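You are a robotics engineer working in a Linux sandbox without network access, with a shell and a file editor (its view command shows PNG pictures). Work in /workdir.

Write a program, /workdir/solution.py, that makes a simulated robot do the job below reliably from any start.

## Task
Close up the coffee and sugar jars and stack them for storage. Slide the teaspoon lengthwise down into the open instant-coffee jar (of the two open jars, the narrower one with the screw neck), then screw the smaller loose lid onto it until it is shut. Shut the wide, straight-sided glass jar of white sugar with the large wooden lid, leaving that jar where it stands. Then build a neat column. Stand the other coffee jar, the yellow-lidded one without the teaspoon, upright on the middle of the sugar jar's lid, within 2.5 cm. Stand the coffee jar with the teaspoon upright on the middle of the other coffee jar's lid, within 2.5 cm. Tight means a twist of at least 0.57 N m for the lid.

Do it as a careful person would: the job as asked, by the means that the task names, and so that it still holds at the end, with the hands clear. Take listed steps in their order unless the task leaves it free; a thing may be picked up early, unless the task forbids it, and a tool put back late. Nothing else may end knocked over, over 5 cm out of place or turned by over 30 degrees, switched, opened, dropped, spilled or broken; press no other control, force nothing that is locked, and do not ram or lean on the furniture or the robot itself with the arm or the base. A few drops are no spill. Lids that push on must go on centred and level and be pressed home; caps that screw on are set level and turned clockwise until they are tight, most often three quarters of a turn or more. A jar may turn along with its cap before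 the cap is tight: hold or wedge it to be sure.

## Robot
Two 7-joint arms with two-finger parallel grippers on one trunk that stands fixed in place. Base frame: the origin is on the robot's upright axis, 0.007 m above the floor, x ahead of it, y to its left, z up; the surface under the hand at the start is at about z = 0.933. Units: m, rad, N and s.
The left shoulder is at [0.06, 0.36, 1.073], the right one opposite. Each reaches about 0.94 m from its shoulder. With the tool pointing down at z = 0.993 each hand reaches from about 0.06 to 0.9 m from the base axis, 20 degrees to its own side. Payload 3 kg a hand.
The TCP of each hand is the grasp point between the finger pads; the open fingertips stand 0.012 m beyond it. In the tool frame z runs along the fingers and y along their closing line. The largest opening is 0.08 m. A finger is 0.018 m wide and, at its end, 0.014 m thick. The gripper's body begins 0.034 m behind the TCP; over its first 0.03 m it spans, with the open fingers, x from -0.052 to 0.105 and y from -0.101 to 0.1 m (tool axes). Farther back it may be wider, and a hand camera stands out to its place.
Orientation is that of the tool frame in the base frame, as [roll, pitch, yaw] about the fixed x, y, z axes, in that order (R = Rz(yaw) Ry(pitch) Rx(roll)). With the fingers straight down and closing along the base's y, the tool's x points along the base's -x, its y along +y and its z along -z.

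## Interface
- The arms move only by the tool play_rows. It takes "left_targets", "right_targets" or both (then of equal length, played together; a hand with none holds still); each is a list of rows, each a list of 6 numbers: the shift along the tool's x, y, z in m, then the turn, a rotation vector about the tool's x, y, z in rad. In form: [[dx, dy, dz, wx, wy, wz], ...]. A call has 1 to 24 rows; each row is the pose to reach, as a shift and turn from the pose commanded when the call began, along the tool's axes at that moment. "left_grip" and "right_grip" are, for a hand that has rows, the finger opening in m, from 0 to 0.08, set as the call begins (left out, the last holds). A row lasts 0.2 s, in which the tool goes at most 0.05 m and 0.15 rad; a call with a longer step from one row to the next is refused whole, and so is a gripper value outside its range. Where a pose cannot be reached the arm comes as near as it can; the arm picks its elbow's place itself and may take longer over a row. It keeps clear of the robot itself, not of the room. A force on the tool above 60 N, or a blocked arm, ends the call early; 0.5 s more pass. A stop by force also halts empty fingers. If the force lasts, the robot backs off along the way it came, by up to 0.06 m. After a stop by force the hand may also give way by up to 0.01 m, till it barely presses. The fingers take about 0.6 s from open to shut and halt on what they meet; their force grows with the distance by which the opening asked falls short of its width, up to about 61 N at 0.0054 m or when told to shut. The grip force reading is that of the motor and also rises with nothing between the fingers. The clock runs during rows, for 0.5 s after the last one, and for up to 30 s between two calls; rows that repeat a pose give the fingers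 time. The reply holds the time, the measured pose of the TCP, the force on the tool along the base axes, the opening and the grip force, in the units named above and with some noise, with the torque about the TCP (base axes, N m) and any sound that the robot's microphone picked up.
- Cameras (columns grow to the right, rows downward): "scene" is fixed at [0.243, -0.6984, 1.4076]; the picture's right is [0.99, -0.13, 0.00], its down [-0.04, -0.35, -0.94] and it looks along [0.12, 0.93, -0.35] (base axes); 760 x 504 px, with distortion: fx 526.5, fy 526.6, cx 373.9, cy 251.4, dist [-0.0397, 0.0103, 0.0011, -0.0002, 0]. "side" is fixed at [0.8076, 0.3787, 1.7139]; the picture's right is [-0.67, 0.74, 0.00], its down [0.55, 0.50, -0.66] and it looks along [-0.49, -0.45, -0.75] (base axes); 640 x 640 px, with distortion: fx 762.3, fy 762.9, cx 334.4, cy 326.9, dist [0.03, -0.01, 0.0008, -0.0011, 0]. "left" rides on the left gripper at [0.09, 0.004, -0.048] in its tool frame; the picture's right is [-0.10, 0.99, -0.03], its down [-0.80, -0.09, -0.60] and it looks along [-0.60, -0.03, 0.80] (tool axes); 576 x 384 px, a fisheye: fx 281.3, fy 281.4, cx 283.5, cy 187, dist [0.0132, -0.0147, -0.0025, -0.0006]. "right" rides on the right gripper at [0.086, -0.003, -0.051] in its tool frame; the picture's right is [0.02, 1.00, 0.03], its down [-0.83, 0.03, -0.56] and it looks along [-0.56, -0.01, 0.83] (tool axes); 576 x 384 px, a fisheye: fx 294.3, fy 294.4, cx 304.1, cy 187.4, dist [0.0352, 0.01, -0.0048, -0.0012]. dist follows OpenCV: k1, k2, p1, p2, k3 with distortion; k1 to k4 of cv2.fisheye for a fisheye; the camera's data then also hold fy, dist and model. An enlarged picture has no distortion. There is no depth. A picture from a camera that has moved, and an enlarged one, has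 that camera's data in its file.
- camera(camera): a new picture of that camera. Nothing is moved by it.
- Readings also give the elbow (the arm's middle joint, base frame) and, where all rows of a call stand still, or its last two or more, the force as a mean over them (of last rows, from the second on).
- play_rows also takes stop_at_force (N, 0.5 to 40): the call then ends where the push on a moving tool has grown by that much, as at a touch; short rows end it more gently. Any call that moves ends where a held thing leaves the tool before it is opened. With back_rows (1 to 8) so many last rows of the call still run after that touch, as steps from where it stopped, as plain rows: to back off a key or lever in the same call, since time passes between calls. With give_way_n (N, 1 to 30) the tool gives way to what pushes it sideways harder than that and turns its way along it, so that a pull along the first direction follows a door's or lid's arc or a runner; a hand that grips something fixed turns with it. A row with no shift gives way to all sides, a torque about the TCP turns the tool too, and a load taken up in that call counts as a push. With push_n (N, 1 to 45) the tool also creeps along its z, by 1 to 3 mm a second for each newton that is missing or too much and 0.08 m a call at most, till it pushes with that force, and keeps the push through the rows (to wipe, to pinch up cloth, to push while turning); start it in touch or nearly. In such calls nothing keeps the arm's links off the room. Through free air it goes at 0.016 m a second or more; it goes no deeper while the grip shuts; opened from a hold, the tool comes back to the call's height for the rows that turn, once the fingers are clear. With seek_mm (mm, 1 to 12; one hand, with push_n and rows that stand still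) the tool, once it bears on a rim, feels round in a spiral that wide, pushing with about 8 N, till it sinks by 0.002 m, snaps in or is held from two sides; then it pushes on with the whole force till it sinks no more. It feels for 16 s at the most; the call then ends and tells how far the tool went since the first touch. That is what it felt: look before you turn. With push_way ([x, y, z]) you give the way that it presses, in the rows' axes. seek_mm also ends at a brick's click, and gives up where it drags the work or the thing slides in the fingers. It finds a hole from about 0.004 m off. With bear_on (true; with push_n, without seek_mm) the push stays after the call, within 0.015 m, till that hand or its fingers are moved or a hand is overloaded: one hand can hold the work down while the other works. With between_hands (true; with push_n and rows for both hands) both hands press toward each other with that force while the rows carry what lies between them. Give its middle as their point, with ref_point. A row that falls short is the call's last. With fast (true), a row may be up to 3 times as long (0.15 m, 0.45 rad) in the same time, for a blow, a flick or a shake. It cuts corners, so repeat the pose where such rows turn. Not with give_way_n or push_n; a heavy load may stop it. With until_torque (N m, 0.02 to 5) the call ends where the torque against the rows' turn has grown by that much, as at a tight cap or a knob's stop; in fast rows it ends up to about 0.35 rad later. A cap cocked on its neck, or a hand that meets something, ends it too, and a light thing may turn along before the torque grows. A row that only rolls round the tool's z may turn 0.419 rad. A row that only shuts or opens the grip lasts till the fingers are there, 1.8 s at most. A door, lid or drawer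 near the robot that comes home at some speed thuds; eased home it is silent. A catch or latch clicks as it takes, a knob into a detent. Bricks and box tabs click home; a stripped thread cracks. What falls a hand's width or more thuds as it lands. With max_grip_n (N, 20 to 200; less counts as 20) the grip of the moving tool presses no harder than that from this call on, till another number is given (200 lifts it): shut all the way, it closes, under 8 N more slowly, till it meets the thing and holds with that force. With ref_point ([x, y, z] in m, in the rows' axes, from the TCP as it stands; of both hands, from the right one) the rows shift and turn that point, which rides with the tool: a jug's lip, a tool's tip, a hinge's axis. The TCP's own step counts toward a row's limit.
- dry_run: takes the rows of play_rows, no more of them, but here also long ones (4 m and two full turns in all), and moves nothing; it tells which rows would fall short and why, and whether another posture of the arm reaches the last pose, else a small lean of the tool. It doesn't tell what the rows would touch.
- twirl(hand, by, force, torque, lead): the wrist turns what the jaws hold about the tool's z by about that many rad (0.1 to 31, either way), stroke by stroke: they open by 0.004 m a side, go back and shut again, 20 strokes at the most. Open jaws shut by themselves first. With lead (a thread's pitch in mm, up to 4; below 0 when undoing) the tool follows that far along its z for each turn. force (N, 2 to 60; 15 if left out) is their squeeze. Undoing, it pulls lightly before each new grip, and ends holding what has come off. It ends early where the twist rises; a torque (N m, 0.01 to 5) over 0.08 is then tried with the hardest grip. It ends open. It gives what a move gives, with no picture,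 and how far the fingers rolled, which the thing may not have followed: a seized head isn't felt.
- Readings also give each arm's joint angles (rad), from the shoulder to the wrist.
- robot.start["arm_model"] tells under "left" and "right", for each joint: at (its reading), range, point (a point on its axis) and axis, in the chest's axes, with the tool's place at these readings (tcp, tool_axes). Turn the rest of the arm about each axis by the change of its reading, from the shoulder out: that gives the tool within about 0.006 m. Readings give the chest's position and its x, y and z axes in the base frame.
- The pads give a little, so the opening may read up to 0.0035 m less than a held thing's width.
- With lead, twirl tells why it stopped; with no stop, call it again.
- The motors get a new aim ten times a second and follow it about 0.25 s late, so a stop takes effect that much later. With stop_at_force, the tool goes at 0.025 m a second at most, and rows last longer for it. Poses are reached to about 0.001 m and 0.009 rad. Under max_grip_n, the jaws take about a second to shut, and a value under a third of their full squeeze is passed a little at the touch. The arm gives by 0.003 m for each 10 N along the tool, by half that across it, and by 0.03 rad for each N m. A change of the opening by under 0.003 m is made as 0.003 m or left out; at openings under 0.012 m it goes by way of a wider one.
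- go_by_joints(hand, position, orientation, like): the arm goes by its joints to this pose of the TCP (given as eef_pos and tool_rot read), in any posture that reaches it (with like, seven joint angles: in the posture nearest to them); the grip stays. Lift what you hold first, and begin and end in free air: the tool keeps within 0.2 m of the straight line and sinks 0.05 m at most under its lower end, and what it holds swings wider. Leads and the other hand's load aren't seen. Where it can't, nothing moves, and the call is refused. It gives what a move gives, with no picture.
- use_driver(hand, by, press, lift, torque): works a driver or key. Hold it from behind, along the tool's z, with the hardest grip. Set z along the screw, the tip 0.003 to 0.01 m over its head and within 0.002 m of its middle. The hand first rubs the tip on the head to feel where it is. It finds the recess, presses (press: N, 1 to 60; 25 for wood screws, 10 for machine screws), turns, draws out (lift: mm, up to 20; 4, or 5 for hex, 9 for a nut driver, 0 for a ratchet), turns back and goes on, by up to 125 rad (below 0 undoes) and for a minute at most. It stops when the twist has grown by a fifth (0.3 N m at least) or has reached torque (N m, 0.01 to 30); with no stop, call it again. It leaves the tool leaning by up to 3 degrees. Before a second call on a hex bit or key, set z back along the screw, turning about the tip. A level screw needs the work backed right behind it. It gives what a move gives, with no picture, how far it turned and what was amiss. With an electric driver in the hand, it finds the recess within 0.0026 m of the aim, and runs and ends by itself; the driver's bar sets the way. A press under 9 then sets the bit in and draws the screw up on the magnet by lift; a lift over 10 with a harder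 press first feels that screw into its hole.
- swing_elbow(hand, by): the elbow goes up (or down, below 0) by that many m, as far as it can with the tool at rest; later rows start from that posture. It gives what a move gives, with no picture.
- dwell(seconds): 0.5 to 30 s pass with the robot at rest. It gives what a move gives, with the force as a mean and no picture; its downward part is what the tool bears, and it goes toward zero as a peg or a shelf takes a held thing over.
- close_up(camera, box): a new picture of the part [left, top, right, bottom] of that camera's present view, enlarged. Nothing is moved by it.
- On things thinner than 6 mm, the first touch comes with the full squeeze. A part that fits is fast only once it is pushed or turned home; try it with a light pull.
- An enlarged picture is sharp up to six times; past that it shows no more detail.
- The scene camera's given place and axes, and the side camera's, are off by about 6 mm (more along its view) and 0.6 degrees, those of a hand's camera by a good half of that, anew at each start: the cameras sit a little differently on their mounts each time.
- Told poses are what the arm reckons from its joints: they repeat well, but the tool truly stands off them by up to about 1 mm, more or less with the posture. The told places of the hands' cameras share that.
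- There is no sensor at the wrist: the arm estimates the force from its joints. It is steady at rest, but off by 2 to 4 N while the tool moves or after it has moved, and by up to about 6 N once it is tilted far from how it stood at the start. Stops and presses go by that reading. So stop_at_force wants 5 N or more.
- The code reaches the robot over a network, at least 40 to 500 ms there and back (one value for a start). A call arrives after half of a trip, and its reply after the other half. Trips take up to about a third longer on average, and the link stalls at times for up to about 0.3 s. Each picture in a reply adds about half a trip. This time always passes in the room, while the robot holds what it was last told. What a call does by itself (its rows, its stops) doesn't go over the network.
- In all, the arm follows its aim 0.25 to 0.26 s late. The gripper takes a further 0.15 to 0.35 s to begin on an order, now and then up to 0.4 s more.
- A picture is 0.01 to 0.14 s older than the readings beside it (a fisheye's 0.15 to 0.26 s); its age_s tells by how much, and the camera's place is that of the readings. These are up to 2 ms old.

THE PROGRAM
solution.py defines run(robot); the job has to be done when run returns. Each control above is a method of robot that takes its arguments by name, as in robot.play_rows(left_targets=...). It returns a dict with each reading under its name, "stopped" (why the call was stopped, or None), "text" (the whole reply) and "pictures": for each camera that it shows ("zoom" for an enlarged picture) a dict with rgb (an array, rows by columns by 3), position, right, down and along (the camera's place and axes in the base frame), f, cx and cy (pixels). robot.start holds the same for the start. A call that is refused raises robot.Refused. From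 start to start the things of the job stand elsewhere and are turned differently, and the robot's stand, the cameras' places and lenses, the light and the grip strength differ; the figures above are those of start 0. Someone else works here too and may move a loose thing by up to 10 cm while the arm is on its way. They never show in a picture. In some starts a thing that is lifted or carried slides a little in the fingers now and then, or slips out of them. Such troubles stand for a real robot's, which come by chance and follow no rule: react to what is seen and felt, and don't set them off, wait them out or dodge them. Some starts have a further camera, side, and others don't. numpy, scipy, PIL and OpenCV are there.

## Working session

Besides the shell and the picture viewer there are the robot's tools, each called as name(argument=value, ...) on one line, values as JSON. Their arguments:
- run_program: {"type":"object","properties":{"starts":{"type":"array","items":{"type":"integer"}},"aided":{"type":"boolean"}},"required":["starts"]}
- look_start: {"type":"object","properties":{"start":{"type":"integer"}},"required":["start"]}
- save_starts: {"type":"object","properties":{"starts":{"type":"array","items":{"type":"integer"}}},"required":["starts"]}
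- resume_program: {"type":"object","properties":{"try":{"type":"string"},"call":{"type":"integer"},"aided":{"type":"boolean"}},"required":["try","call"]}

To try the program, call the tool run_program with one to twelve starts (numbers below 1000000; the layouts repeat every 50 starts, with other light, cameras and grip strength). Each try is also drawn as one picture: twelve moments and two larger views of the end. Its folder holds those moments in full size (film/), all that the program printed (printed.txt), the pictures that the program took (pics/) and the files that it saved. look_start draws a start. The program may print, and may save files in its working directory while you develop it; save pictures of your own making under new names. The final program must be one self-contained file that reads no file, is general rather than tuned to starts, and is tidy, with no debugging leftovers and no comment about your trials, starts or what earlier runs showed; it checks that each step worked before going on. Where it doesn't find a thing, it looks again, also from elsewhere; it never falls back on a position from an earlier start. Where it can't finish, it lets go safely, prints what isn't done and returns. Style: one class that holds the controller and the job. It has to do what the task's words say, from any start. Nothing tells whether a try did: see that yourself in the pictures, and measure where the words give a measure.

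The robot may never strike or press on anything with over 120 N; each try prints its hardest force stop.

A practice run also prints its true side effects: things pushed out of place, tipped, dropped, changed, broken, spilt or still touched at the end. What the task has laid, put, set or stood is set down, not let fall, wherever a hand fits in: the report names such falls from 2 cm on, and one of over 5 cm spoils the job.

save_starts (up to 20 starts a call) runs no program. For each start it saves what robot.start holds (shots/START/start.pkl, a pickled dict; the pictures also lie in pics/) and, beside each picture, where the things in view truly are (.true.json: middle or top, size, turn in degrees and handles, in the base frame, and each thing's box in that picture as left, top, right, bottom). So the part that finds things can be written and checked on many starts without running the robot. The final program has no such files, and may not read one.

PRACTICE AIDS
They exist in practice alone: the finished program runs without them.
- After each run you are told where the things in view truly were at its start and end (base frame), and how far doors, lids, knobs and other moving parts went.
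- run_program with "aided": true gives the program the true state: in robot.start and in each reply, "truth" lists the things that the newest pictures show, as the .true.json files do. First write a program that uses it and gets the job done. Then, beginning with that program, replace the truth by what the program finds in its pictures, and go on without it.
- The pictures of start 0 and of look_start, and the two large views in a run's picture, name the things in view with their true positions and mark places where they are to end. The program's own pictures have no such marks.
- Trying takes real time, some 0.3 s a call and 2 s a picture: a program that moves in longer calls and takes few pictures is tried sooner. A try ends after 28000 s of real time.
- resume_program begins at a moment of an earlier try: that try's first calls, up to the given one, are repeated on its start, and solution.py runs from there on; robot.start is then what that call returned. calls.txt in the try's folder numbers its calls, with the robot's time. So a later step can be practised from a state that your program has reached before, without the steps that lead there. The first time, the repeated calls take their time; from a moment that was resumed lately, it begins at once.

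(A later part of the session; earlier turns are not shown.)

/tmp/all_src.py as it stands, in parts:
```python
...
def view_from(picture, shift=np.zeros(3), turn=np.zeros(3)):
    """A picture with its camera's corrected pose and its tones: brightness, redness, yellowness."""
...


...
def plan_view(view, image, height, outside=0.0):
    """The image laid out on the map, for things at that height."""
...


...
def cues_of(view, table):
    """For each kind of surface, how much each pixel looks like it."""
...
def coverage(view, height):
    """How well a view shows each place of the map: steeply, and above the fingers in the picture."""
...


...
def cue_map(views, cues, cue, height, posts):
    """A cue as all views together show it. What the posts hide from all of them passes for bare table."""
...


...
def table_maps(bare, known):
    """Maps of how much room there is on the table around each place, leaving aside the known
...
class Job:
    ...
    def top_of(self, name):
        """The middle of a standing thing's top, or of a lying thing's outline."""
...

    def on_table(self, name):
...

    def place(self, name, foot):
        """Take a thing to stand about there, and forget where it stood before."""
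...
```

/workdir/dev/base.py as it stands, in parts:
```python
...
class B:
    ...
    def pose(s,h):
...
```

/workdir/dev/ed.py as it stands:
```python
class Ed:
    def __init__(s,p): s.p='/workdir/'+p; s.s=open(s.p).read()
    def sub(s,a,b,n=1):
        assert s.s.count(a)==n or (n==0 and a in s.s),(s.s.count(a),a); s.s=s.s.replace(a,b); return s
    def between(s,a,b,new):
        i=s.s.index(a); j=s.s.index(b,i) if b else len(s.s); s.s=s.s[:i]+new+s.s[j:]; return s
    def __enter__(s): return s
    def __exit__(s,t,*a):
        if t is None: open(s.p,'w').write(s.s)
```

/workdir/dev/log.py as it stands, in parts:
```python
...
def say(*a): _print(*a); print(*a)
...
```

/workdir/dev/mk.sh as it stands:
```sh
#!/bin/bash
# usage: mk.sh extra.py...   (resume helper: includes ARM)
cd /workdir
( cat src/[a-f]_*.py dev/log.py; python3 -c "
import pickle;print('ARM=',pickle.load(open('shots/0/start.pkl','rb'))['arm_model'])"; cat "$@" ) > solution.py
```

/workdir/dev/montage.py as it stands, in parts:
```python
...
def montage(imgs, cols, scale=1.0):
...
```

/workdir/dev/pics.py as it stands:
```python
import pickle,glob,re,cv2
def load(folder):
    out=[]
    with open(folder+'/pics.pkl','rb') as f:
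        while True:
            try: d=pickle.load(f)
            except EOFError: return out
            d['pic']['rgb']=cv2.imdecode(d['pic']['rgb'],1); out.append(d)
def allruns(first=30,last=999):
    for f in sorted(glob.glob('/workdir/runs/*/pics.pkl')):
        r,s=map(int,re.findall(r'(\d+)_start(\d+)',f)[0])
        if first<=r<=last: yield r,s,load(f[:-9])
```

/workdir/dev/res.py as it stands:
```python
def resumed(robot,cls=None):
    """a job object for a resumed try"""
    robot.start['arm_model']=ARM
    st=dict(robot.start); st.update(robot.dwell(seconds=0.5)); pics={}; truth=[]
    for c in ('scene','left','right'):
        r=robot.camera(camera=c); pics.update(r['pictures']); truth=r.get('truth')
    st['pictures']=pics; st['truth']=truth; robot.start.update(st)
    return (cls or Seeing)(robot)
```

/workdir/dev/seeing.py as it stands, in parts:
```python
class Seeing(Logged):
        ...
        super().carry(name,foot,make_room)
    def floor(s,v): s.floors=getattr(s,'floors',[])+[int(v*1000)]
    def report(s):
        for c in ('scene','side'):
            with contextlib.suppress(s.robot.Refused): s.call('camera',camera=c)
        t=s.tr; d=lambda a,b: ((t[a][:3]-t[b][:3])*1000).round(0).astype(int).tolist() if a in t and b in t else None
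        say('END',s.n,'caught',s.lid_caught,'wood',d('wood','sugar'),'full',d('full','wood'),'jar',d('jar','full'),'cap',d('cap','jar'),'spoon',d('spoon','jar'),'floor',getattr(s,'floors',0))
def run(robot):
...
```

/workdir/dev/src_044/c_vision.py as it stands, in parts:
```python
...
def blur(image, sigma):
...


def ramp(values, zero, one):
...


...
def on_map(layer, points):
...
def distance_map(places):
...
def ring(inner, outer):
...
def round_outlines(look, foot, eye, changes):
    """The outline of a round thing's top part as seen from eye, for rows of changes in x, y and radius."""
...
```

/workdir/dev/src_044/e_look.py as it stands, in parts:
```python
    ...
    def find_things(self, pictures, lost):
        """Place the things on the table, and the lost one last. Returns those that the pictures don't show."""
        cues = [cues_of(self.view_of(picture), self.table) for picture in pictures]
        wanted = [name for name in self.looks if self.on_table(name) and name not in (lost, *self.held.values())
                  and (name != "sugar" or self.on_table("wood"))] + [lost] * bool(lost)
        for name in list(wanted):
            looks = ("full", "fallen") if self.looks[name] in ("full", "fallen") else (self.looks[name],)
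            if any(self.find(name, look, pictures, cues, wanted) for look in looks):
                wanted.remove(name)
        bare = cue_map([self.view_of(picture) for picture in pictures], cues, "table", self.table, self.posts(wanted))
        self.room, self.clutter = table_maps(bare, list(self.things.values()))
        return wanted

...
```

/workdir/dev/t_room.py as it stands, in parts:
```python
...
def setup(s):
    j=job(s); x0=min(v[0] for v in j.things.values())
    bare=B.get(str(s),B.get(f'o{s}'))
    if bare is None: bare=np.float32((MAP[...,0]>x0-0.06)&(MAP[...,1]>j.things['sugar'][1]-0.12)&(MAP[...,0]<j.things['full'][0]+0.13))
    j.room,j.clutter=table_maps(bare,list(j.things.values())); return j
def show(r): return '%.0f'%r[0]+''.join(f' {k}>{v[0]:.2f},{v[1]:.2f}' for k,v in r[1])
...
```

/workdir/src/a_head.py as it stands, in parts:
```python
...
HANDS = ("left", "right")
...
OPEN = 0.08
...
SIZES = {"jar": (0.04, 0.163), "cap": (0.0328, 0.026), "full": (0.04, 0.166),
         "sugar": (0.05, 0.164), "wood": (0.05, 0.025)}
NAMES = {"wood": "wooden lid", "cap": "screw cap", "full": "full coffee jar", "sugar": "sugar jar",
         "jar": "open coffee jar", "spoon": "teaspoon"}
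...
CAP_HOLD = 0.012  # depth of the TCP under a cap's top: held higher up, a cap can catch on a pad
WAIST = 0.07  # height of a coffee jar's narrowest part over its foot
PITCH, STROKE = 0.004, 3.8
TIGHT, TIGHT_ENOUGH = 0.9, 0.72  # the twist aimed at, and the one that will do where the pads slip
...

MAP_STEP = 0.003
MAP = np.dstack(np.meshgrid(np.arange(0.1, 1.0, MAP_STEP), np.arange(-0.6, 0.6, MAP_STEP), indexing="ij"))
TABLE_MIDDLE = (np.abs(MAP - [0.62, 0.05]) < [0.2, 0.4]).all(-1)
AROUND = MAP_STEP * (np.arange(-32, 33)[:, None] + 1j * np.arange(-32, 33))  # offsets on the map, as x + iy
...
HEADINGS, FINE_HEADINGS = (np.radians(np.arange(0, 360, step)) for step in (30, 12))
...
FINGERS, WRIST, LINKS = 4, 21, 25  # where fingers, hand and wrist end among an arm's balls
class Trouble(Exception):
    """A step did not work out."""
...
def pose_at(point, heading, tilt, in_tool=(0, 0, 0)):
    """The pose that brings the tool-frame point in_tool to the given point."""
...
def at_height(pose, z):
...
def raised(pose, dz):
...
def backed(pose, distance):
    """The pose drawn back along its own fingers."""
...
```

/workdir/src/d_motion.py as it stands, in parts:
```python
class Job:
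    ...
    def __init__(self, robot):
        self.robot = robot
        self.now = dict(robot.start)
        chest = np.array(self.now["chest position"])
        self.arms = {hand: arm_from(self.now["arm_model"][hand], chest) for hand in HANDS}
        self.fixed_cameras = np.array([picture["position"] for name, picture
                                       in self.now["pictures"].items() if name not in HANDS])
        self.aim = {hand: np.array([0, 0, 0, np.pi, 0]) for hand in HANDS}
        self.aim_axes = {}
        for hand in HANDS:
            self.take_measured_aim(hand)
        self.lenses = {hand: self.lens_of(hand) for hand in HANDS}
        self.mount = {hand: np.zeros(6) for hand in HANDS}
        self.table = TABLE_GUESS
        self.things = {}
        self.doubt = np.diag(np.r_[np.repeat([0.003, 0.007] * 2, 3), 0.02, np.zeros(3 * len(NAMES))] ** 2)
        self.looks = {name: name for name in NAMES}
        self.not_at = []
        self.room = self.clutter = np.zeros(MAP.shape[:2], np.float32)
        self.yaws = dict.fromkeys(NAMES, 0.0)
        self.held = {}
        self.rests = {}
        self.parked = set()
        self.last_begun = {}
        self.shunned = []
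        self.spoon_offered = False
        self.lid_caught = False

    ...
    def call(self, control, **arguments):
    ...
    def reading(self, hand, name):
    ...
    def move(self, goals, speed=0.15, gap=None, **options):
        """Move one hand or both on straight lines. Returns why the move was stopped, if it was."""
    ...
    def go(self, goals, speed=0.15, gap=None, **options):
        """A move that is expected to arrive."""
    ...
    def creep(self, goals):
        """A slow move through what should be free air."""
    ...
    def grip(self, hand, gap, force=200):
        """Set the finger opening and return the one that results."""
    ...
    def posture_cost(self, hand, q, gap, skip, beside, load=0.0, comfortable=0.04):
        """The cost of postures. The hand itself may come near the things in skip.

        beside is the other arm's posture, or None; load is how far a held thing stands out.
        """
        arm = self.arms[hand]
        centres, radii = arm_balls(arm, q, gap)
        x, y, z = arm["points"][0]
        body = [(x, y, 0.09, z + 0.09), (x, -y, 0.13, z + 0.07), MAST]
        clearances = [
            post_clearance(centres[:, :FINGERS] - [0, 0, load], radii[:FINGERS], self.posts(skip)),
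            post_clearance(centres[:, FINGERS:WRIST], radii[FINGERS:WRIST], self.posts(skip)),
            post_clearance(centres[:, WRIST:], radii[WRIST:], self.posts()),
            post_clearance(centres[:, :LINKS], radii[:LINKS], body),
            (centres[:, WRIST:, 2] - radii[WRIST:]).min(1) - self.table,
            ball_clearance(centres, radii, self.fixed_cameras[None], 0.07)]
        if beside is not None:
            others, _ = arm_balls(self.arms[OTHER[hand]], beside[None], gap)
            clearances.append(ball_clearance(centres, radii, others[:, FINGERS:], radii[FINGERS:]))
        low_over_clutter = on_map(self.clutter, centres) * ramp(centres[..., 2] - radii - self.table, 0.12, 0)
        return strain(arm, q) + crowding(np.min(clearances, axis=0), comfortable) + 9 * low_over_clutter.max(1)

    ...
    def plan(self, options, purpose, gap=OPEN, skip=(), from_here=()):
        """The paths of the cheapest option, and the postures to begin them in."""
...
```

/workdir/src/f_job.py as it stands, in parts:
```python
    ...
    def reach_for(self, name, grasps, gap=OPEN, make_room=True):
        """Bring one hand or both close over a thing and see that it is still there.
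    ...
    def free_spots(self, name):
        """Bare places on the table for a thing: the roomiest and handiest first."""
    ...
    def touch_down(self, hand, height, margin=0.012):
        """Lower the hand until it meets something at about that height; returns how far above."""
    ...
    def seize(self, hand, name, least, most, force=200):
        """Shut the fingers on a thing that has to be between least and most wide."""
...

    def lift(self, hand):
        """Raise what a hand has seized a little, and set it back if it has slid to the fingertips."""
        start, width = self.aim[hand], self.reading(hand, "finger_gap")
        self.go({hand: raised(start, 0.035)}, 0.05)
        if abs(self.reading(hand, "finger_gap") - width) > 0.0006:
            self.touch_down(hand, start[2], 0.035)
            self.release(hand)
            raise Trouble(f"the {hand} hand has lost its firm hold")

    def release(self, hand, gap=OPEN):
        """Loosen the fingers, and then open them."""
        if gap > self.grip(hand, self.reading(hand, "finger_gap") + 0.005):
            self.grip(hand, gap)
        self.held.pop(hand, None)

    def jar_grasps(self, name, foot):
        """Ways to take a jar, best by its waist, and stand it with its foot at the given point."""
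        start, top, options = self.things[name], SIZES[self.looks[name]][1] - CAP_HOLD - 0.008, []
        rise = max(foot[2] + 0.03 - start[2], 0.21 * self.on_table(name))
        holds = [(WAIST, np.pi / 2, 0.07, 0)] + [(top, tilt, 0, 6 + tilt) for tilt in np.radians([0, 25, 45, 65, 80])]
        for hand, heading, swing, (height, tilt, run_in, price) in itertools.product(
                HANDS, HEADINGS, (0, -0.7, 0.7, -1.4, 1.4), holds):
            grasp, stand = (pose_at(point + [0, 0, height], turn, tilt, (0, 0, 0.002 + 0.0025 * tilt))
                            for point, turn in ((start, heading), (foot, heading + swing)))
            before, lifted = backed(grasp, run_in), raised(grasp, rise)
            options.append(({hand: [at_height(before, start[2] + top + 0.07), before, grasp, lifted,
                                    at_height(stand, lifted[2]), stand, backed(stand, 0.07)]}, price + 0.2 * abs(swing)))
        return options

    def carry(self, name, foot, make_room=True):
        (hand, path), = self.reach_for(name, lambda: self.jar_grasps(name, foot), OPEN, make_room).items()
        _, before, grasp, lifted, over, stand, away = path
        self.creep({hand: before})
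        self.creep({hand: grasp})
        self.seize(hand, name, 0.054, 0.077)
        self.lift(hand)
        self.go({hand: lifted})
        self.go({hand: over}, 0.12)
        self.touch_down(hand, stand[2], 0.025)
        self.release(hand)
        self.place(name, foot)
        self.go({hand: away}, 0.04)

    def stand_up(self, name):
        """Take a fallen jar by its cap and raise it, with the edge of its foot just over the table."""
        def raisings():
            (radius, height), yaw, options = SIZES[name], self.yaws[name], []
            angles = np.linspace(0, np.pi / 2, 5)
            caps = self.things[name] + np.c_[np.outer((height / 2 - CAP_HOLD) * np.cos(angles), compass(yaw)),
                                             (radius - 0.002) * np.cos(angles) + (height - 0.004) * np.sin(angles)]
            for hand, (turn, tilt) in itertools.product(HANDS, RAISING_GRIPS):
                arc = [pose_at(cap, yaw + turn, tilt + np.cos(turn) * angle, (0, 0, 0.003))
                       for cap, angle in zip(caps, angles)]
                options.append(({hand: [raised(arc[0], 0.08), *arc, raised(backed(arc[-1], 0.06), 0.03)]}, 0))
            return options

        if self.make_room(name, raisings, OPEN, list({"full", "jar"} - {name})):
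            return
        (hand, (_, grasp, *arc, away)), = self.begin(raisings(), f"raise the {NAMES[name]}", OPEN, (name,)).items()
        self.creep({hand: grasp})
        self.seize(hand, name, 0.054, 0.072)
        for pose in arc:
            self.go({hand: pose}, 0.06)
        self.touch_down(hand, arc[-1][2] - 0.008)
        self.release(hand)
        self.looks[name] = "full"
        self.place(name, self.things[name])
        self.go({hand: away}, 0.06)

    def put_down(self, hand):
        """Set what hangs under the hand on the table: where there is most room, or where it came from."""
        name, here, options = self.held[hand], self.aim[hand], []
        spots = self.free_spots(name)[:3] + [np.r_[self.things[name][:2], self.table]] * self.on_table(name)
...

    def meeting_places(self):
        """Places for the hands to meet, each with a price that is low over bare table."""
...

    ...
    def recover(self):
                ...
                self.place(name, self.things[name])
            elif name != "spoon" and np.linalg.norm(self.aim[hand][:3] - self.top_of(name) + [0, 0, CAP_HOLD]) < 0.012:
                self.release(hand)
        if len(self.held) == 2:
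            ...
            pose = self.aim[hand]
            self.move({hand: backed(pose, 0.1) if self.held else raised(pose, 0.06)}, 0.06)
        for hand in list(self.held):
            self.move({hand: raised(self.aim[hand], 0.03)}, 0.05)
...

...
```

View /workdir/view/a.jpg

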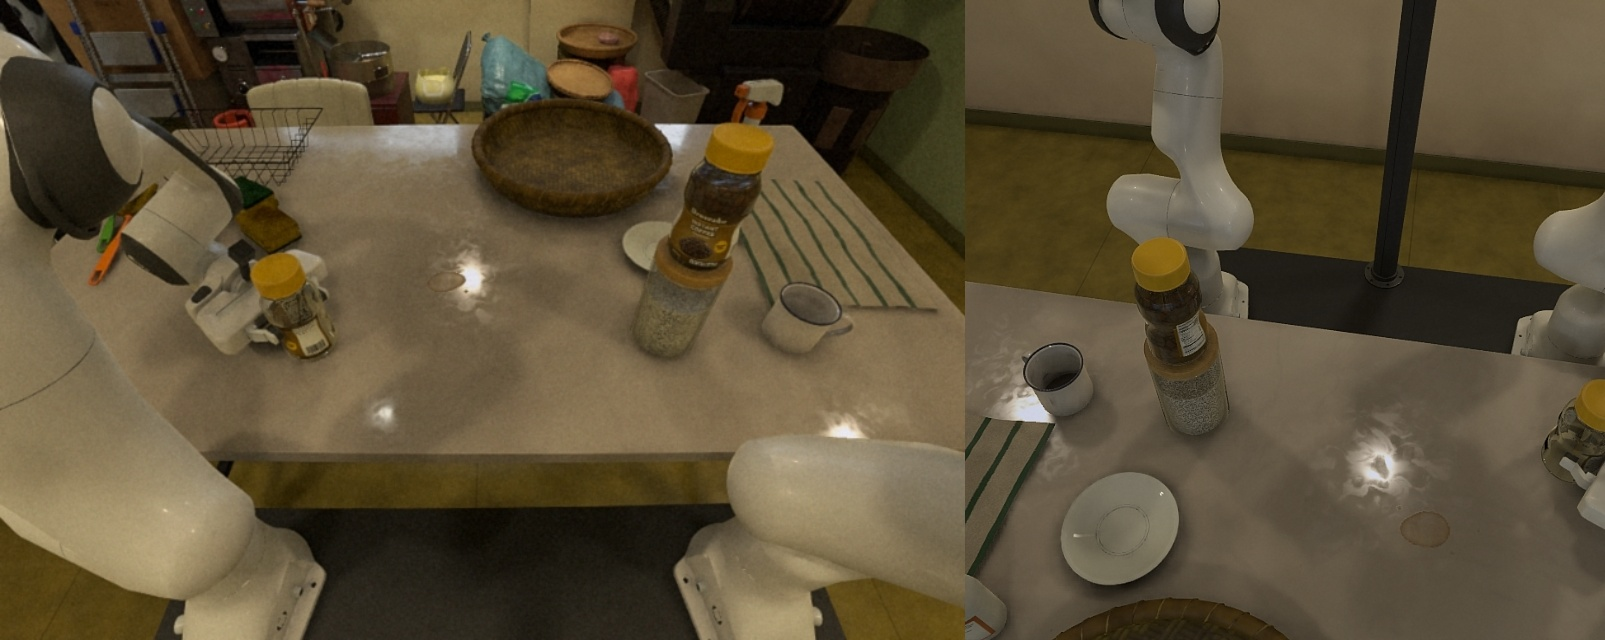

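```bash
cd /workdir; sed -n '/^def table_maps/,/^def /p;/^def cue_map/,/^def /p;/^def on_map/,/^def /p' src/c_vision.py; grep -n '"table"' src/c_vision.py; grep -B1 -A1 "t-90.*g 0.072" runs/044_start3/log.txt | head -3 | cut -c1-220
cat > dev/r13.py <<'E'
def run(robot):
    j=resumed(robot); h=[h for h in HANDS if abs(j.aim[h][4])>1][0]; p=j.aim[h].copy(); out=[]
    j.call('camera',camera='scene'); foot=max(j.tr['jar'][5],j.tr['full'][5])
    for dz in (0,-.003,-.006,-.009,-.012,-.016,-.02,-.025,.003,.006,.009,.012,.016,.02,.025):
        j.grip(h,OPEN); j.go({h:raised(p,dz)},0.03); F=j.reading(h,'contact_force'); g=j.grip(h,0)
        out.append((round((j.reading(h,'eef_pos')[2]-foot)*1000),round(g*1000,1)))
    say(sorted(out))
E
dev/mk.sh dev/seeing.py dev/res.py dev/r13.py; grep "t-90.*g 0.07[1-3]" runs/044_start3/log.txt | head -1 | cut -c1-30
```

```text
def cue_map(views, cues, cue, height, posts):
    """A cue as all views together show it. What the posts hide from all of them passes for bare table."""
    unseen = np.array([hidden(view["eye"], height, posts) for view in views])
    weights = np.where(unseen, 0.02, 1) * [coverage(view, height) for view in views]
    maps = np.where(unseen, cue != "yellow", [plan_view(view, its[cue], height) for view, its in zip(views, cues)])
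    return np.float32((weights * maps).sum(0) / (weights.sum(0) + 0.001))


def patch_mean(layer, patch, factor=1):
def on_map(layer, points):
    cells = np.clip((points[..., :2] - MAP[0, 0]) / MAP_STEP, 0, np.array(layer.shape) - 1).astype(int)
    return layer[cells[..., 0], cells[..., 1]]


def distance_map(places):
def table_maps(bare, known):
    """Maps of how much room there is on the table around each place, leaving aside the known
    things, and of the places that are close to other things."""
    _, labels, sizes, _ = cv2.connectedComponentsWithStats(np.uint8(blur(bare, 2) > 0.6))
    border = cv2.convexHull(cv2.findNonZero(np.uint8(labels == 1 + sizes[1:, -1].argmax())))
    top = cv2.fillConvexPoly(np.zeros_like(bare), border, 1)
    covered = top * (blur(bare, 1) < 0.3) * (distance_map(known) > 0.075)
    return (MAP_STEP * cv2.distanceTransform(np.uint8(top - covered), cv2.DIST_L2, 5),
            cv2.dilate(covered, np.uint8(ring(0, 0.025))))


def round_outlines(look, foot, eye, changes):
49:    return {"table": (ramp(np.abs(red), 0.09, 0.05) * ramp(np.abs(yellow), 0.35, 0.2) * ramp(bright, -0.7, -0.45)
123:        return share("yellow", 0.015, 0, 0.028) * share("table", 0.015, 0.045, 0.06)
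126:                * (1 - share("table", 0.03, 0, 0.04)) ** 2)
128:        return (share("wood", 0.02, 0, 0.045) * share("smooth", 0.02, 0, 0.04) ** 2 * share("table", 0.02, 0.06, 0.075)
133:            * (1 - share("table", 0.03, 0, 0.035)))
157:    layers = [ramp(cue_map(views, cues, kind, table + height, posts), 0.15, 0.7) for kind in ("table", cue)]
      ~ cap [ 0.419 -0.12   1.346] yaw 40 tilt 0 z [1.333 1.359] in l [ 1. -1. -2.] in r [-87.   1.   8.]
140 263s play_r r [ 0.4233 -0.1266  1.2587] h302 t-90 F[-0.2 -1.8 -2.8] Tz 0.49 g 0.0729  
      ~ jar [ 0.42  -0.12   1.274] yaw -140 tilt 0 z [1.192 1.356] in l [-0. -0. 70.] in r [-15.  -1.   7.]
140 263s play_r r [ 0.4233 -0.
```

resume_program(try="044_start3", call=140, aided=true)

```text
start 3: the program ran to its end; ended at 321 s after 50 calls; force stops 0; side effects: coffee jar is still touched; coffee jar/cap is still touched; picture: runs/049_start3/film.png
truly, at the start (base frame, m): teaspoon middle [0.399, 0.013, 0.951], turned 131.0 degrees; coffee jar top [0.316, 0.193, 0.948], turned -125.0 degrees; coffee jar middle [0.316, 0.193, 1.026], turned -125.0 degrees; glass storage jar middle [0.545, -0.123, 1.026], turned 121.0 degrees; coffee jar middle [0.715, 0.198, 1.026], turned -164.0 degrees; lid middle [0.423, -0.189, 0.957], turned -89.0 degrees; lid middle [0.715, 0.198, 1.098], turned -164.0 degrees; lid middle [0.595, 0.204, 0.957], turned -81.0 degrees
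truly, at the end (base frame, m): teaspoon middle [0.421, -0.124, 1.26], turned -50.0 degrees; coffee jar top [0.42, -0.12, 1.197], turned -138.0 degrees; coffee jar middle [0.42, -0.12, 1.274], turned -138.0 degrees; glass storage jar middle [0.545, -0.123, 1.026], turned 121.0 degrees; coffee jar middle [0.715, 0.198, 1.026], turned -164.0 degrees; lid middle [0.423, -0.189, 0.957], turned -89.0 degrees; lid middle [0.715, 0.198, 1.098], turned -164.0 degrees; lid middle [0.42, -0.12, 1.346], turned 42.0 degrees
truly, parts that move: spray bottle trigger turns from 0 (shut) to 20 (open) degrees: -0 at the start, -0 to -0 on the way, -0 at the end
[(41, 78.3), (46, 78.3), (50, 76.7), (54, 75.3), (57, 74.5), (60, 73.4), (64, 72.6), (67, 72.9), (69, 73.4), (72, 74.5), (75, 75.6), (79, 76.7), (82, 78.0), (86, 77.8), (91, 77.8)]
```

```bash
cd /workdir; cat dev/v_surv.py; cat dev/env.py; sed -n '/^def coverage/,/^def /p;/^def cues_of/,/^def /p' src/c_vision.py
```

```text
exec(open('/workdir/dev/env.py').read())
from pics import load
from montage import montage
D=[d for d in load('runs/'+sys.argv[1]) if d['tag']=='survey'][6*int(sys.argv[2]):][:6]; T=D[-1]['tr']['sugar'][5]
V=[view_from(d['pic']) for d in D]; C=[cues_of(v,T) for v in V]
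g=lambda a: np.dstack([a*255]*3).astype(np.uint8)[::-1,::-1]
cv2.imwrite('view/a.jpg',montage([V[i]['rgb'][:,:,::-1] for i in (0,1)]+[g(cue_map(V,C,k,T+0.005)) for k in ('table','smooth')],2),[1,92])
import sys,glob,pickle
sys.path.insert(0,'/workdir/dev')
for f in sorted(glob.glob('/workdir/src/*.py')): pass
exec(compile(''.join(open(f).read() for f in sorted(glob.glob('/workdir/src/*.py'))),'/tmp/all_src.py','exec'))
open('/tmp/all_src.py','w').write(''.join(open(f).read() for f in sorted(glob.glob('/workdir/src/*.py'))))
np.set_printoptions(suppress=True,precision=4,linewidth=160)
def cues_of(view, table):
    """For each kind of surface, how much each pixel looks like it."""
    tones, sharp = blur(view["tones"], 1.0), blur(view["tones"][..., 0], 0.6)
    rough = cv2.medianBlur(blur(np.abs(sharp - blur(sharp, 1.5)), 1.0), 5)
    middle = plan_view(view, np.dstack([tones, rough]), table, np.nan)[TABLE_MIDDLE]
    usual = np.median(middle[middle[:, 3] <= np.nanmedian(middle[:, 3])], axis=0)
    bright, red, yellow, rough = np.moveaxis(np.dstack([tones, rough]) - usual, -1, 0)
    darker = cv2.morphologyEx(sharp, cv2.MORPH_BLACKHAT, np.ones((5, 5)))
    return {"table": (ramp(np.abs(red), 0.09, 0.05) * ramp(np.abs(yellow), 0.35, 0.2) * ramp(bright, -0.7, -0.45)
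                      * ramp(rough, 0.014, 0.006)),
            "smooth": ramp(rough, 0.022, 0.008),
            "yellow": ramp(yellow + red, 0.4, 0.7) * ramp(red, -0.15, -0.07) * ramp(bright, -0.5, -0.2),
            "wood": ramp(red + 0.35 * yellow, -0.08, 0.12) * ramp(yellow, 1.3, 0.9) * ramp(bright, -0.7, -0.45),
            "grains": (ramp(rough, 0.002, 0.008) * ramp(yellow, 0.1, -0.03) * ramp(bright, -0.8, -0.5)
                       * ramp(blur(ramp(darker, 0.08, 0.3), 3), 0.3, 0.12)),
            "lines": blur(ramp(darker, 0.04, 0.2), 0.8)}


def coverage(view, height):
def coverage(view, height):
    """How well a view shows each place of the map: steeply, and above the fingers in the picture."""
    free = np.zeros(view["rgb"].shape[:2], np.float32)
    free[:int(0.68 * len(free))] = 1
    drop = view["eye"][2] - height
    return plan_view(view, free, height) * drop ** 2 / (drop ** 2 + ((MAP - view["eye"][:2]) ** 2).sum(-1))


def vote(views, maps, height):
```

```bash
cd /workdir; sed -i 's/^WAIST = 0.07 /WAIST = 0.067 /' src/a_head.py; cat > dev/v_clut.py <<'E'
exec(open('/workdir/dev/env.py').read())
from pics import load
from montage import montage
ims=[]
for r in sys.argv[1:]:
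    A=load('runs/'+r); D=[d for d in A if d['tag']=='survey'][:6]; nxt=A[6]; T=nxt['table']; th=nxt['things']
    V=[view_from(d['pic']) for d in D]; C=[cues_of(v,T) for v in V]
    posts=[(*p[:2],SIZES[k][0],p[2]+SIZES[k][1]) for k,p in th.items() if k in SIZES]
    bare=cue_map(V,C,'table',T,posts); room,cl=table_maps(bare,list(th.values()))
    W=np.array([coverage(v,T) for v in V])**8; im=(W[...,None]*[plan_view(v,np.float32(v['rgb']),T) for v in V]).sum(0)/(W.sum(0)[...,None]+1e-12)
    im=np.ascontiguousarray(np.uint8(im)[:,:,::-1]); e=cl>cv2.erode(cl,np.ones((3,3))); im[e]=(0,0,255); im[cl>0]=im[cl>0]*0.85+np.array([0,0,38])
    ims.append(np.ascontiguousarray(im[::-1,::-1]))
cv2.imwrite('view/a.jpg',montage(ims,3),[1,90])
E
python3 dev/v_clut.py 044_start{1,2,3,5,70,71,72,73,74,75,76,77}
```

```text
(no output)
```

View /workdir/view/a.jpg

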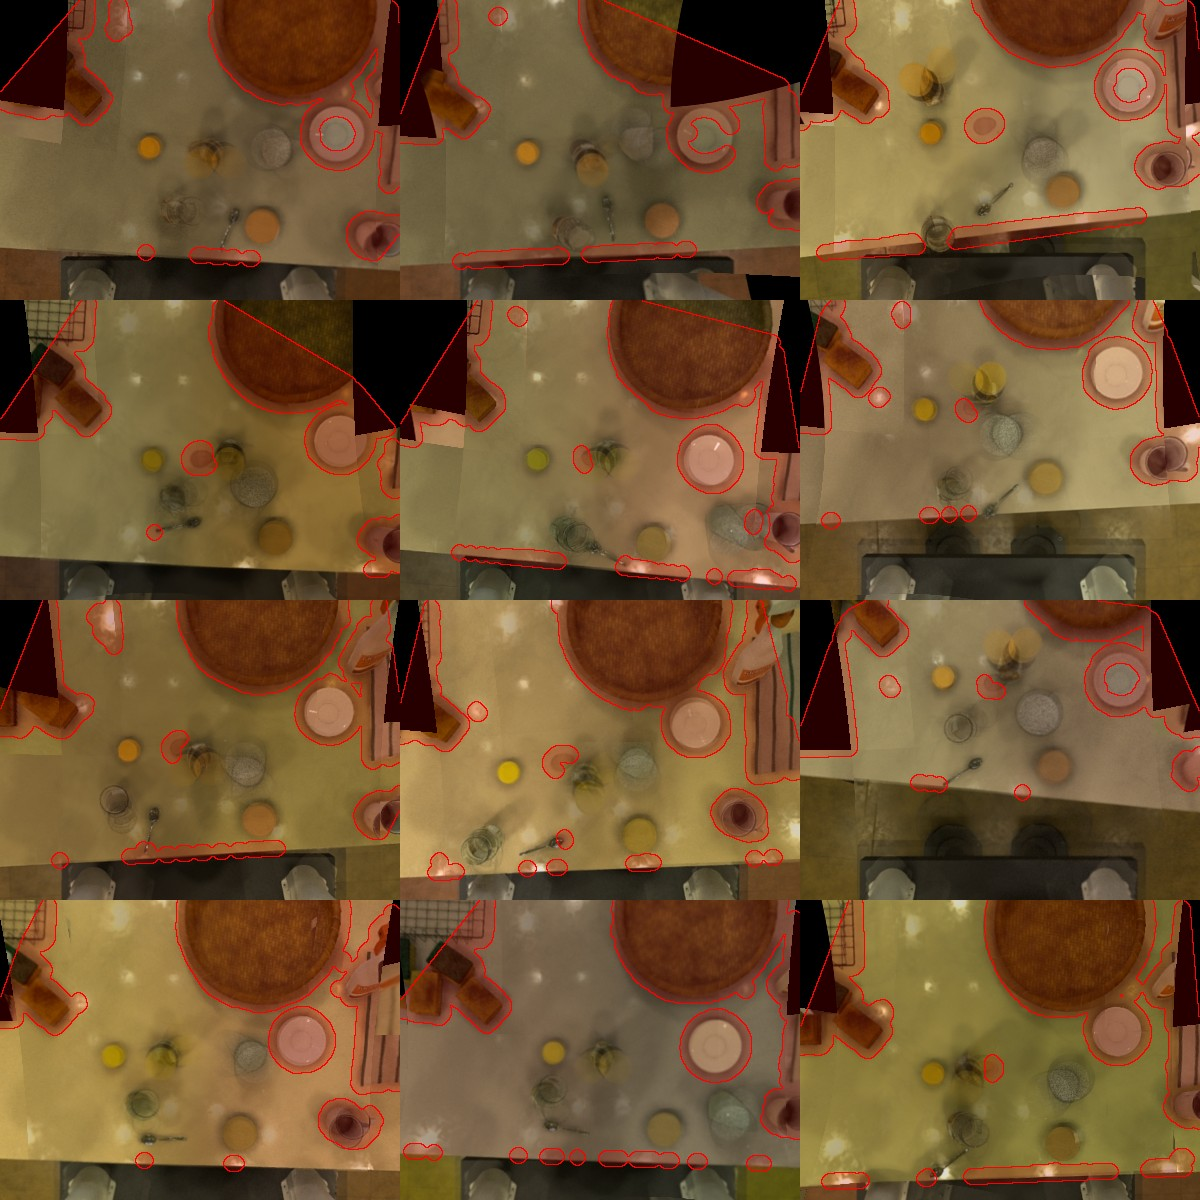

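```bash
cd /workdir; python3 - <<'E'
import sys; sys.path.insert(0,'dev')
from ed import Ed
with Ed('src/c_vision.py') as e:
    e.between('def table_maps(','def round_outlines(','''def table_maps(bare, known):
    """Maps of the distance to the table's edge or any mark on it, and of that to strange things
    and unseen places. The known things are left aside."""
    _, labels, sizes, _ = cv2.connectedComponentsWithStats(np.uint8(blur(bare, 2) > 0.6))
    border = cv2.convexHull(cv2.findNonZero(np.uint8(labels == 1 + sizes[1:, -1].argmax())))
    top = cv2.fillConvexPoly(np.zeros_like(bare), border, 1)
    covered = (blur(bare, 1) < 0.3) & (distance_map(known) > 0.075)
    strange = np.uint8(covered * np.maximum.accumulate(cv2.erode(top, np.uint8(ring(0, 0.025))), axis=0))
    _, labels, sizes, _ = cv2.connectedComponentsWithStats(cv2.dilate(strange, np.uint8(ring(0, 0.012))))
    strange &= sizes[labels, 2:4].max(-1) * MAP_STEP > SPECK + 0.024
    return [MAP_STEP * cv2.distanceTransform(np.uint8(free), cv2.DIST_L2, 5) for free in (top * ~covered, 1 - strange)]


''')
with Ed('src/a_head.py') as e:
    e.sub('''MAP_STEP = 0.003
''','''MAP_STEP = 0.003
SPECK = 0.07  # smaller marks on the table are stains or glare
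''')
with Ed('src/d_motion.py') as e:
    e.sub('''        self.room = self.clutter = np.zeros(MAP.shape[:2], np.float32)''','''        self.room = self.to_clutter = np.ones(MAP.shape[:2], np.float32)''')
    e.sub('''        low_over_clutter = on_map(self.clutter, centres) * ramp(centres[..., 2] - radii - self.table, 0.12, 0)
''','''        low_over_clutter = (ramp(on_map(self.to_clutter, centres) - radii, 0.025, 0.005)
                            * ramp(centres[..., 2] - radii - self.table, 0.12, 0))
''')
with Ed('src/e_look.py') as e: e.sub('self.room, self.clutter =','self.room, self.to_clutter =')
E
sed -i 's/j.room,j.clutter=/j.room,j.to_clutter=/' dev/t_room.py
sed -i 's/room,cl=table_maps(bare,list(th.values()))/room,cl=table_maps(bare,list(th.values())); cl=np.float32(cl<0.01); B[str(int(r.split("start")[1])%50)]=bare/; s/^ims=\[\]/ims=[]; B=pickle.load(open("dev\/bare.pkl","rb"))/' dev/v_clut.py; echo 'pickle.dump(B,open("dev/bare.pkl","wb"))' >> dev/v_clut.py
python3 dev/v_clut.py 040_start{29,30,31,32,33,34,35,36,37,38,39}; python3 dev/v_clut.py 044_start{1,2,3,5,70,71,72,73,74,75,76,77}
```

```text
(no output)
```

View /workdir/view/a.jpg

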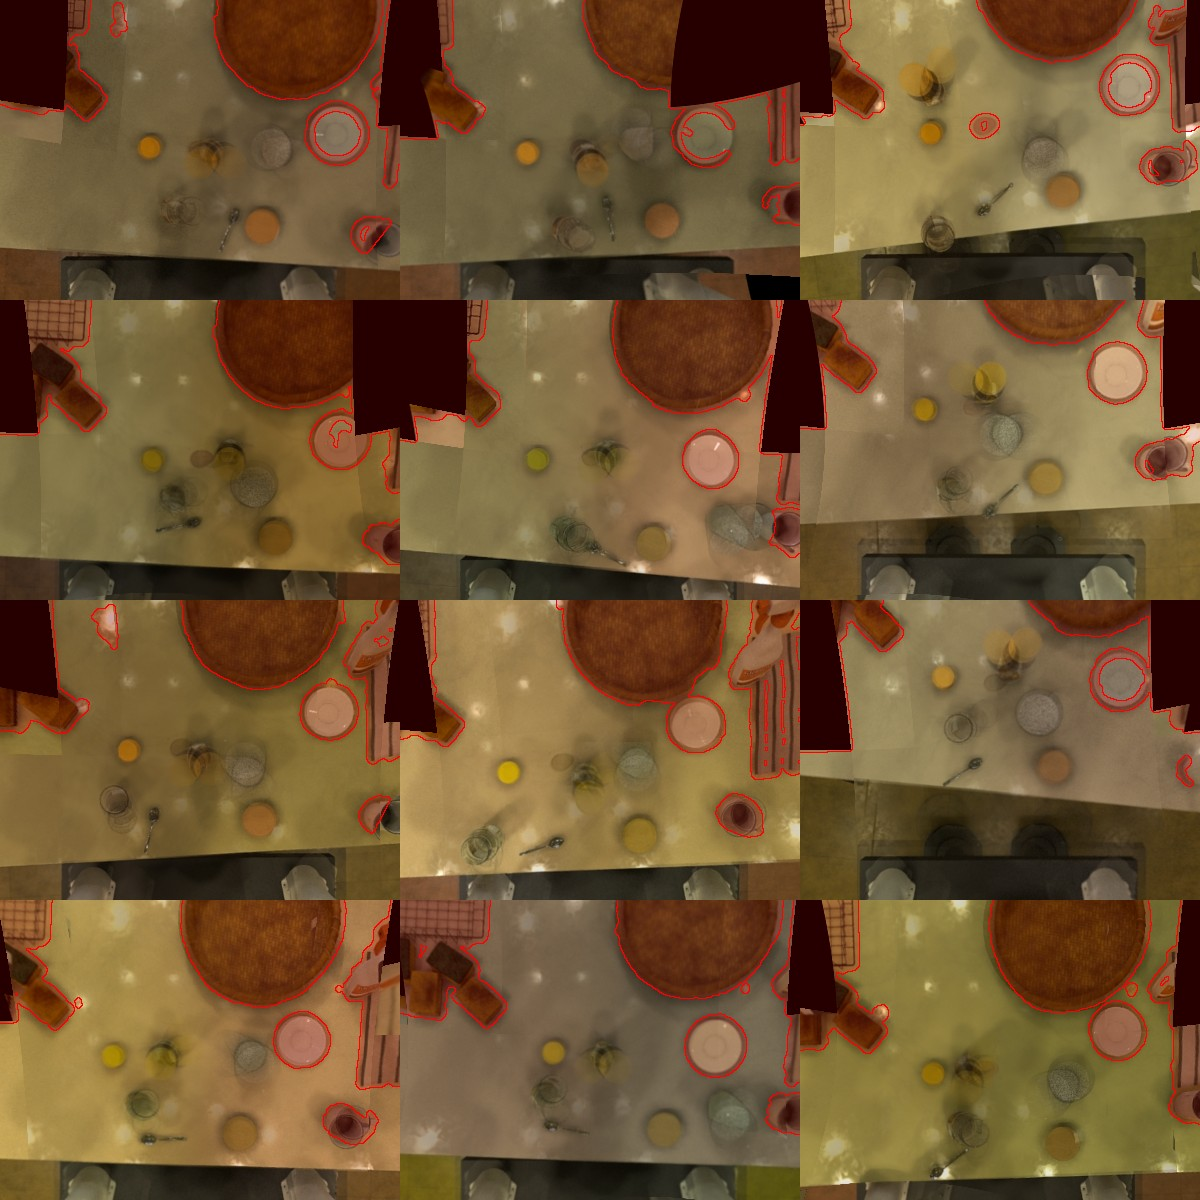

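```bash
cd /workdir; python3 - <<'E'
import sys; sys.path.insert(0,'dev')
from ed import Ed
with Ed('src/d_motion.py') as e:
    e.sub('(centres[:, WRIST:, 2] - radii[WRIST:]).min(1) - self.table','(centres[:, LINKS:, 2] - radii[LINKS:]).min(1) - self.table')
with Ed('src/f_job.py') as e:
    e.between('    def lift(','    def release(','''    def lift(self, hand, height):
        """Raise what a hand has seized. If the opening shows that it has slid, set it back."""
        start, width = self.aim[hand], self.reading(hand, "finger_gap")
        for up, speed in ((0.035, 0.05), (height, 0.12)):
            self.go({hand: raised(start, up)}, speed)
            if not -0.0006 < self.reading(hand, "finger_gap") - width < 0.003:
                self.touch_down(hand, start[2], 0.08)
                self.release(hand)
                raise Trouble(f"the {hand} hand has lost its firm hold")

''')
    e.between('    def jar_grasps(','    def stand_up(','''    def jar_grasps(self, name, foot):
        """Ways to take a jar, best by its waist, and bring its foot over the given point."""
        start, top, options = self.things[name], SIZES[self.looks[name]][1] - CAP_HOLD - 0.008, []
        rise = max(foot[2] + 0.035 - start[2], 0.21 * self.on_table(name))
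        holds = [(WAIST, np.pi / 2, 0.07, 0)] + [(top, tilt, 0, 6 + tilt) for tilt in np.radians([0, 25, 50, 80])]
        for hand, heading, swing, (height, tilt, run_in, price) in itertools.product(
                HANDS, HEADINGS, (0, -0.7, 0.7, -1.4, 1.4), holds):
            grasp, near = (pose_at(point + [0, 0, height], turn, tilt, (0, 0, 0.002 + 0.0025 * tilt))
                           for point, turn in ((start, heading), (foot + [0, 0, LAST_STRETCH], heading + swing)))
            before, lifted = backed(grasp, run_in), raised(grasp, rise)
            path = [at_height(before, start[2] + top + 0.07), before, grasp, lifted, at_height(near, lifted[2]),
                    near, backed(near, 0.07)]
            options.append(({hand: path}, price + 0.2 * abs(swing)))
        return options

    def carry(self, name, foot, make_room=True):
        (hand, path), = self.reach_for(name, lambda: self.jar_grasps(name, foot), OPEN, make_room).items()
        _, before, grasp, lifted, over, near, _ = path
        self.creep({hand: before})
        self.creep({hand: grasp})
        self.seize(hand, name, 0.054, 0.077)
        self.lift(hand, lifted[2] - grasp[2])
        self.go({hand: over}, 0.12)
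        self.set_down(hand, near, foot)

    def set_down(self, hand, near, foot):
        """Lower a held thing by the last stretch until it stands at foot, and draw the hand back."""
        self.place(self.held[hand], foot)
        self.touch_down(hand, near[2] - LAST_STRETCH, LAST_STRETCH)
        self.release(hand)
        self.go({hand: backed(self.aim[hand], 0.07)}, 0.04)

''')
    e.between('    def put_down(','    def meeting_places(','''    def hold_of(self, hand):
        """Where the TCP is over the foot of the thing in that hand."""
        name, sideways = self.held[hand], abs(self.aim[hand][4]) > 1.5
        return np.array([0, 0, 0.014 if name == "spoon" else WAIST if sideways else SIZES[name][1] - CAP_HOLD])

    def put_down(self, hand):
        """Set what a hand holds on the table: where there is most room, or where it came from."""
        name, here, hold, options = self.held[hand], self.aim[hand], self.hold_of(hand) + [0, 0, LAST_STRETCH], []
        spots = self.free_spots(name)[:3] + [np.r_[self.things[name][:2], self.table]] * self.on_table(name)
        for (rank, spot), swing in itertools.product(enumerate(spots), np.arange(-3, 3.1, 0.25)):
            near = pose_at(spot + hold, here[3] + swing, 0.76 if name == "spoon" else here[4])
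            over = raised(near, 0.17)
            options.append(({hand: [here, at_height(here, max(here[2], over[2])), over, near, backed(near, 0.07)]},
                            0.5 * rank + 0.1 * abs(swing)))
        _, up, over, near, _ = self.plan(options, f"put the {NAMES[name]} down", from_here=(hand,))[0][hand]
        self.go({hand: up}, 0.1)
        self.go({hand: over})
        self.set_down(hand, near, near[:3] - hold)

''')
    e.sub('''        self.lift(hand)
        path = self.reach_for("jar"''','''        self.lift(hand, 0.07)
        path = self.reach_for("jar"''')
    e.sub('''        self.lift(hand)
        self.go({hand: raised(self.aim[hand], 0.16)})
''','''        self.lift(hand, 0.195)
''')
    e.sub('''            elif name != "spoon" and np.linalg.norm(self.aim[hand][:3] - self.top_of(name) + [0, 0, CAP_HOLD]) < 0.012:
''','''            elif np.linalg.norm(self.aim[hand][:3] - self.hold_of(hand) - self.things[name]) < 0.012:
''')
    e.sub('''            self.move({hand: backed(pose, 0.1) if self.held else raised(pose, 0.06)}, 0.06)
''','''            at_a_jar = self.held or any(np.linalg.norm(pose[:2] - post[:2]) < 0.06 for post in self.posts())
            self.move({hand: backed(pose, 0.08) if at_a_jar else raised(pose, 0.06)}, 0.06)
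''')
with Ed('src/a_head.py') as e:
    e.sub('''PITCH, STROKE''','''LAST_STRETCH = 0.025  # the part of the way down that a held thing goes by feel
PITCH, STROKE''')
E
python3 dev/t_waist.py $(seq 0 2 38) > /tmp/a.txt & python3 dev/t_waist.py $(seq 1 2 39) > /tmp/b.txt; wait; cat /tmp/a.txt /tmp/b.txt | sort -n | awk '{printf "%s: %s/%s %s/%s;  ",$1,$4,$9,$13,$18}'
```

```text
0: 6.5/0.9 0.4/1.7;  1: 0.9/0.3 0.4/2.4;  2: 0.9/0.3 1.1/2.6;  3: 8.4/0.9 0.4/1.5;  4: 0.9/1.1 0.6/2.1;  5: 1.2/0.4 0.6/1.6;  6: 2.6/0.3 0.4/1.7;  7: 1.1/0.2 0.4/1.7;  8: 0.9/0.3 0.4/1.8;  9: 1.7/1.2 0.6/2.1;  10: 0.8/0.2 1.6/1.8;  11: 1.1/2.1 0.7/99.0;  12: 1.0/0.8 0.4/1.8;  13: 1.0/0.9 0.7/1.7;  14: 1.5/0.3 0.4/1.9;  15: 0.9/0.3 0.7/1.8;  16: 2.8/0.9 0.4/2.4;  17: 1.8/0.5 0.4/1.9;  18: 3.8/0.2 0.4/1.3;  19: 1.1/0.2 0.4/2.0;  20: 1.2/0.3 0.5/2.1;  21: 99.0/1.5 0.4/1.4;  22: 0.9/0.3 0.4/1.7;  23: 0.8/0.3 0.4/1.7;  24: 99.0/7.2 0.6/1.7;  25: 0.9/0.8 0.4/1.8;  26: 1.2/0.3 0.6/2.3;  27: 1.3/0.4 0.4/1.8;  28: 4.1/0.9 0.4/1.7;  29: 1.0/0.8 0.4/1.7;  30: 1.2/0.9 0.4/2.8;  31: 0.9/0.4 0.4/2.0;  32: 2.4/0.5 0.4/2.0;  33: 0.9/0.8 0.4/1.8;  34: 0.9/0.8 0.4/2.0;  35: 2.4/0.2 0.6/1.0;  36: 1.9/0.3 0.4/1.8;  37: 1.1/0.8 0.4/1.7;  38: 0.9/0.3 0.4/2.0;  39: 1.1/0.3 0.4/1.8;  
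```

```bash
cd /workdir; python3 - <<'E'
import sys; sys.path.insert(0,'dev')
from ed import Ed
with Ed('dev/seeing.py') as e:
    e.sub('''    def floor(s,v)''','''    def lift(s,hand,height):
        g=s.reading(hand,'finger_gap'); k=s.held[hand]
        try: super().lift(hand,height)
        finally: s.lifts=getattr(s,'lifts','')+f" {k[0]}{np.degrees(s.aim[hand][4]):.0f}:{(s.reading(hand,'finger_gap')-g)*1e4:.0f}"
    def floor(s,v)''')
    e.sub("'floor',getattr(s,'floors',0))","getattr(s,'floors',0),getattr(s,'lifts',''))")
E
dev/mk.sh dev/seeing.py; python3 -c "import solution"
```

```text
(no output)
```

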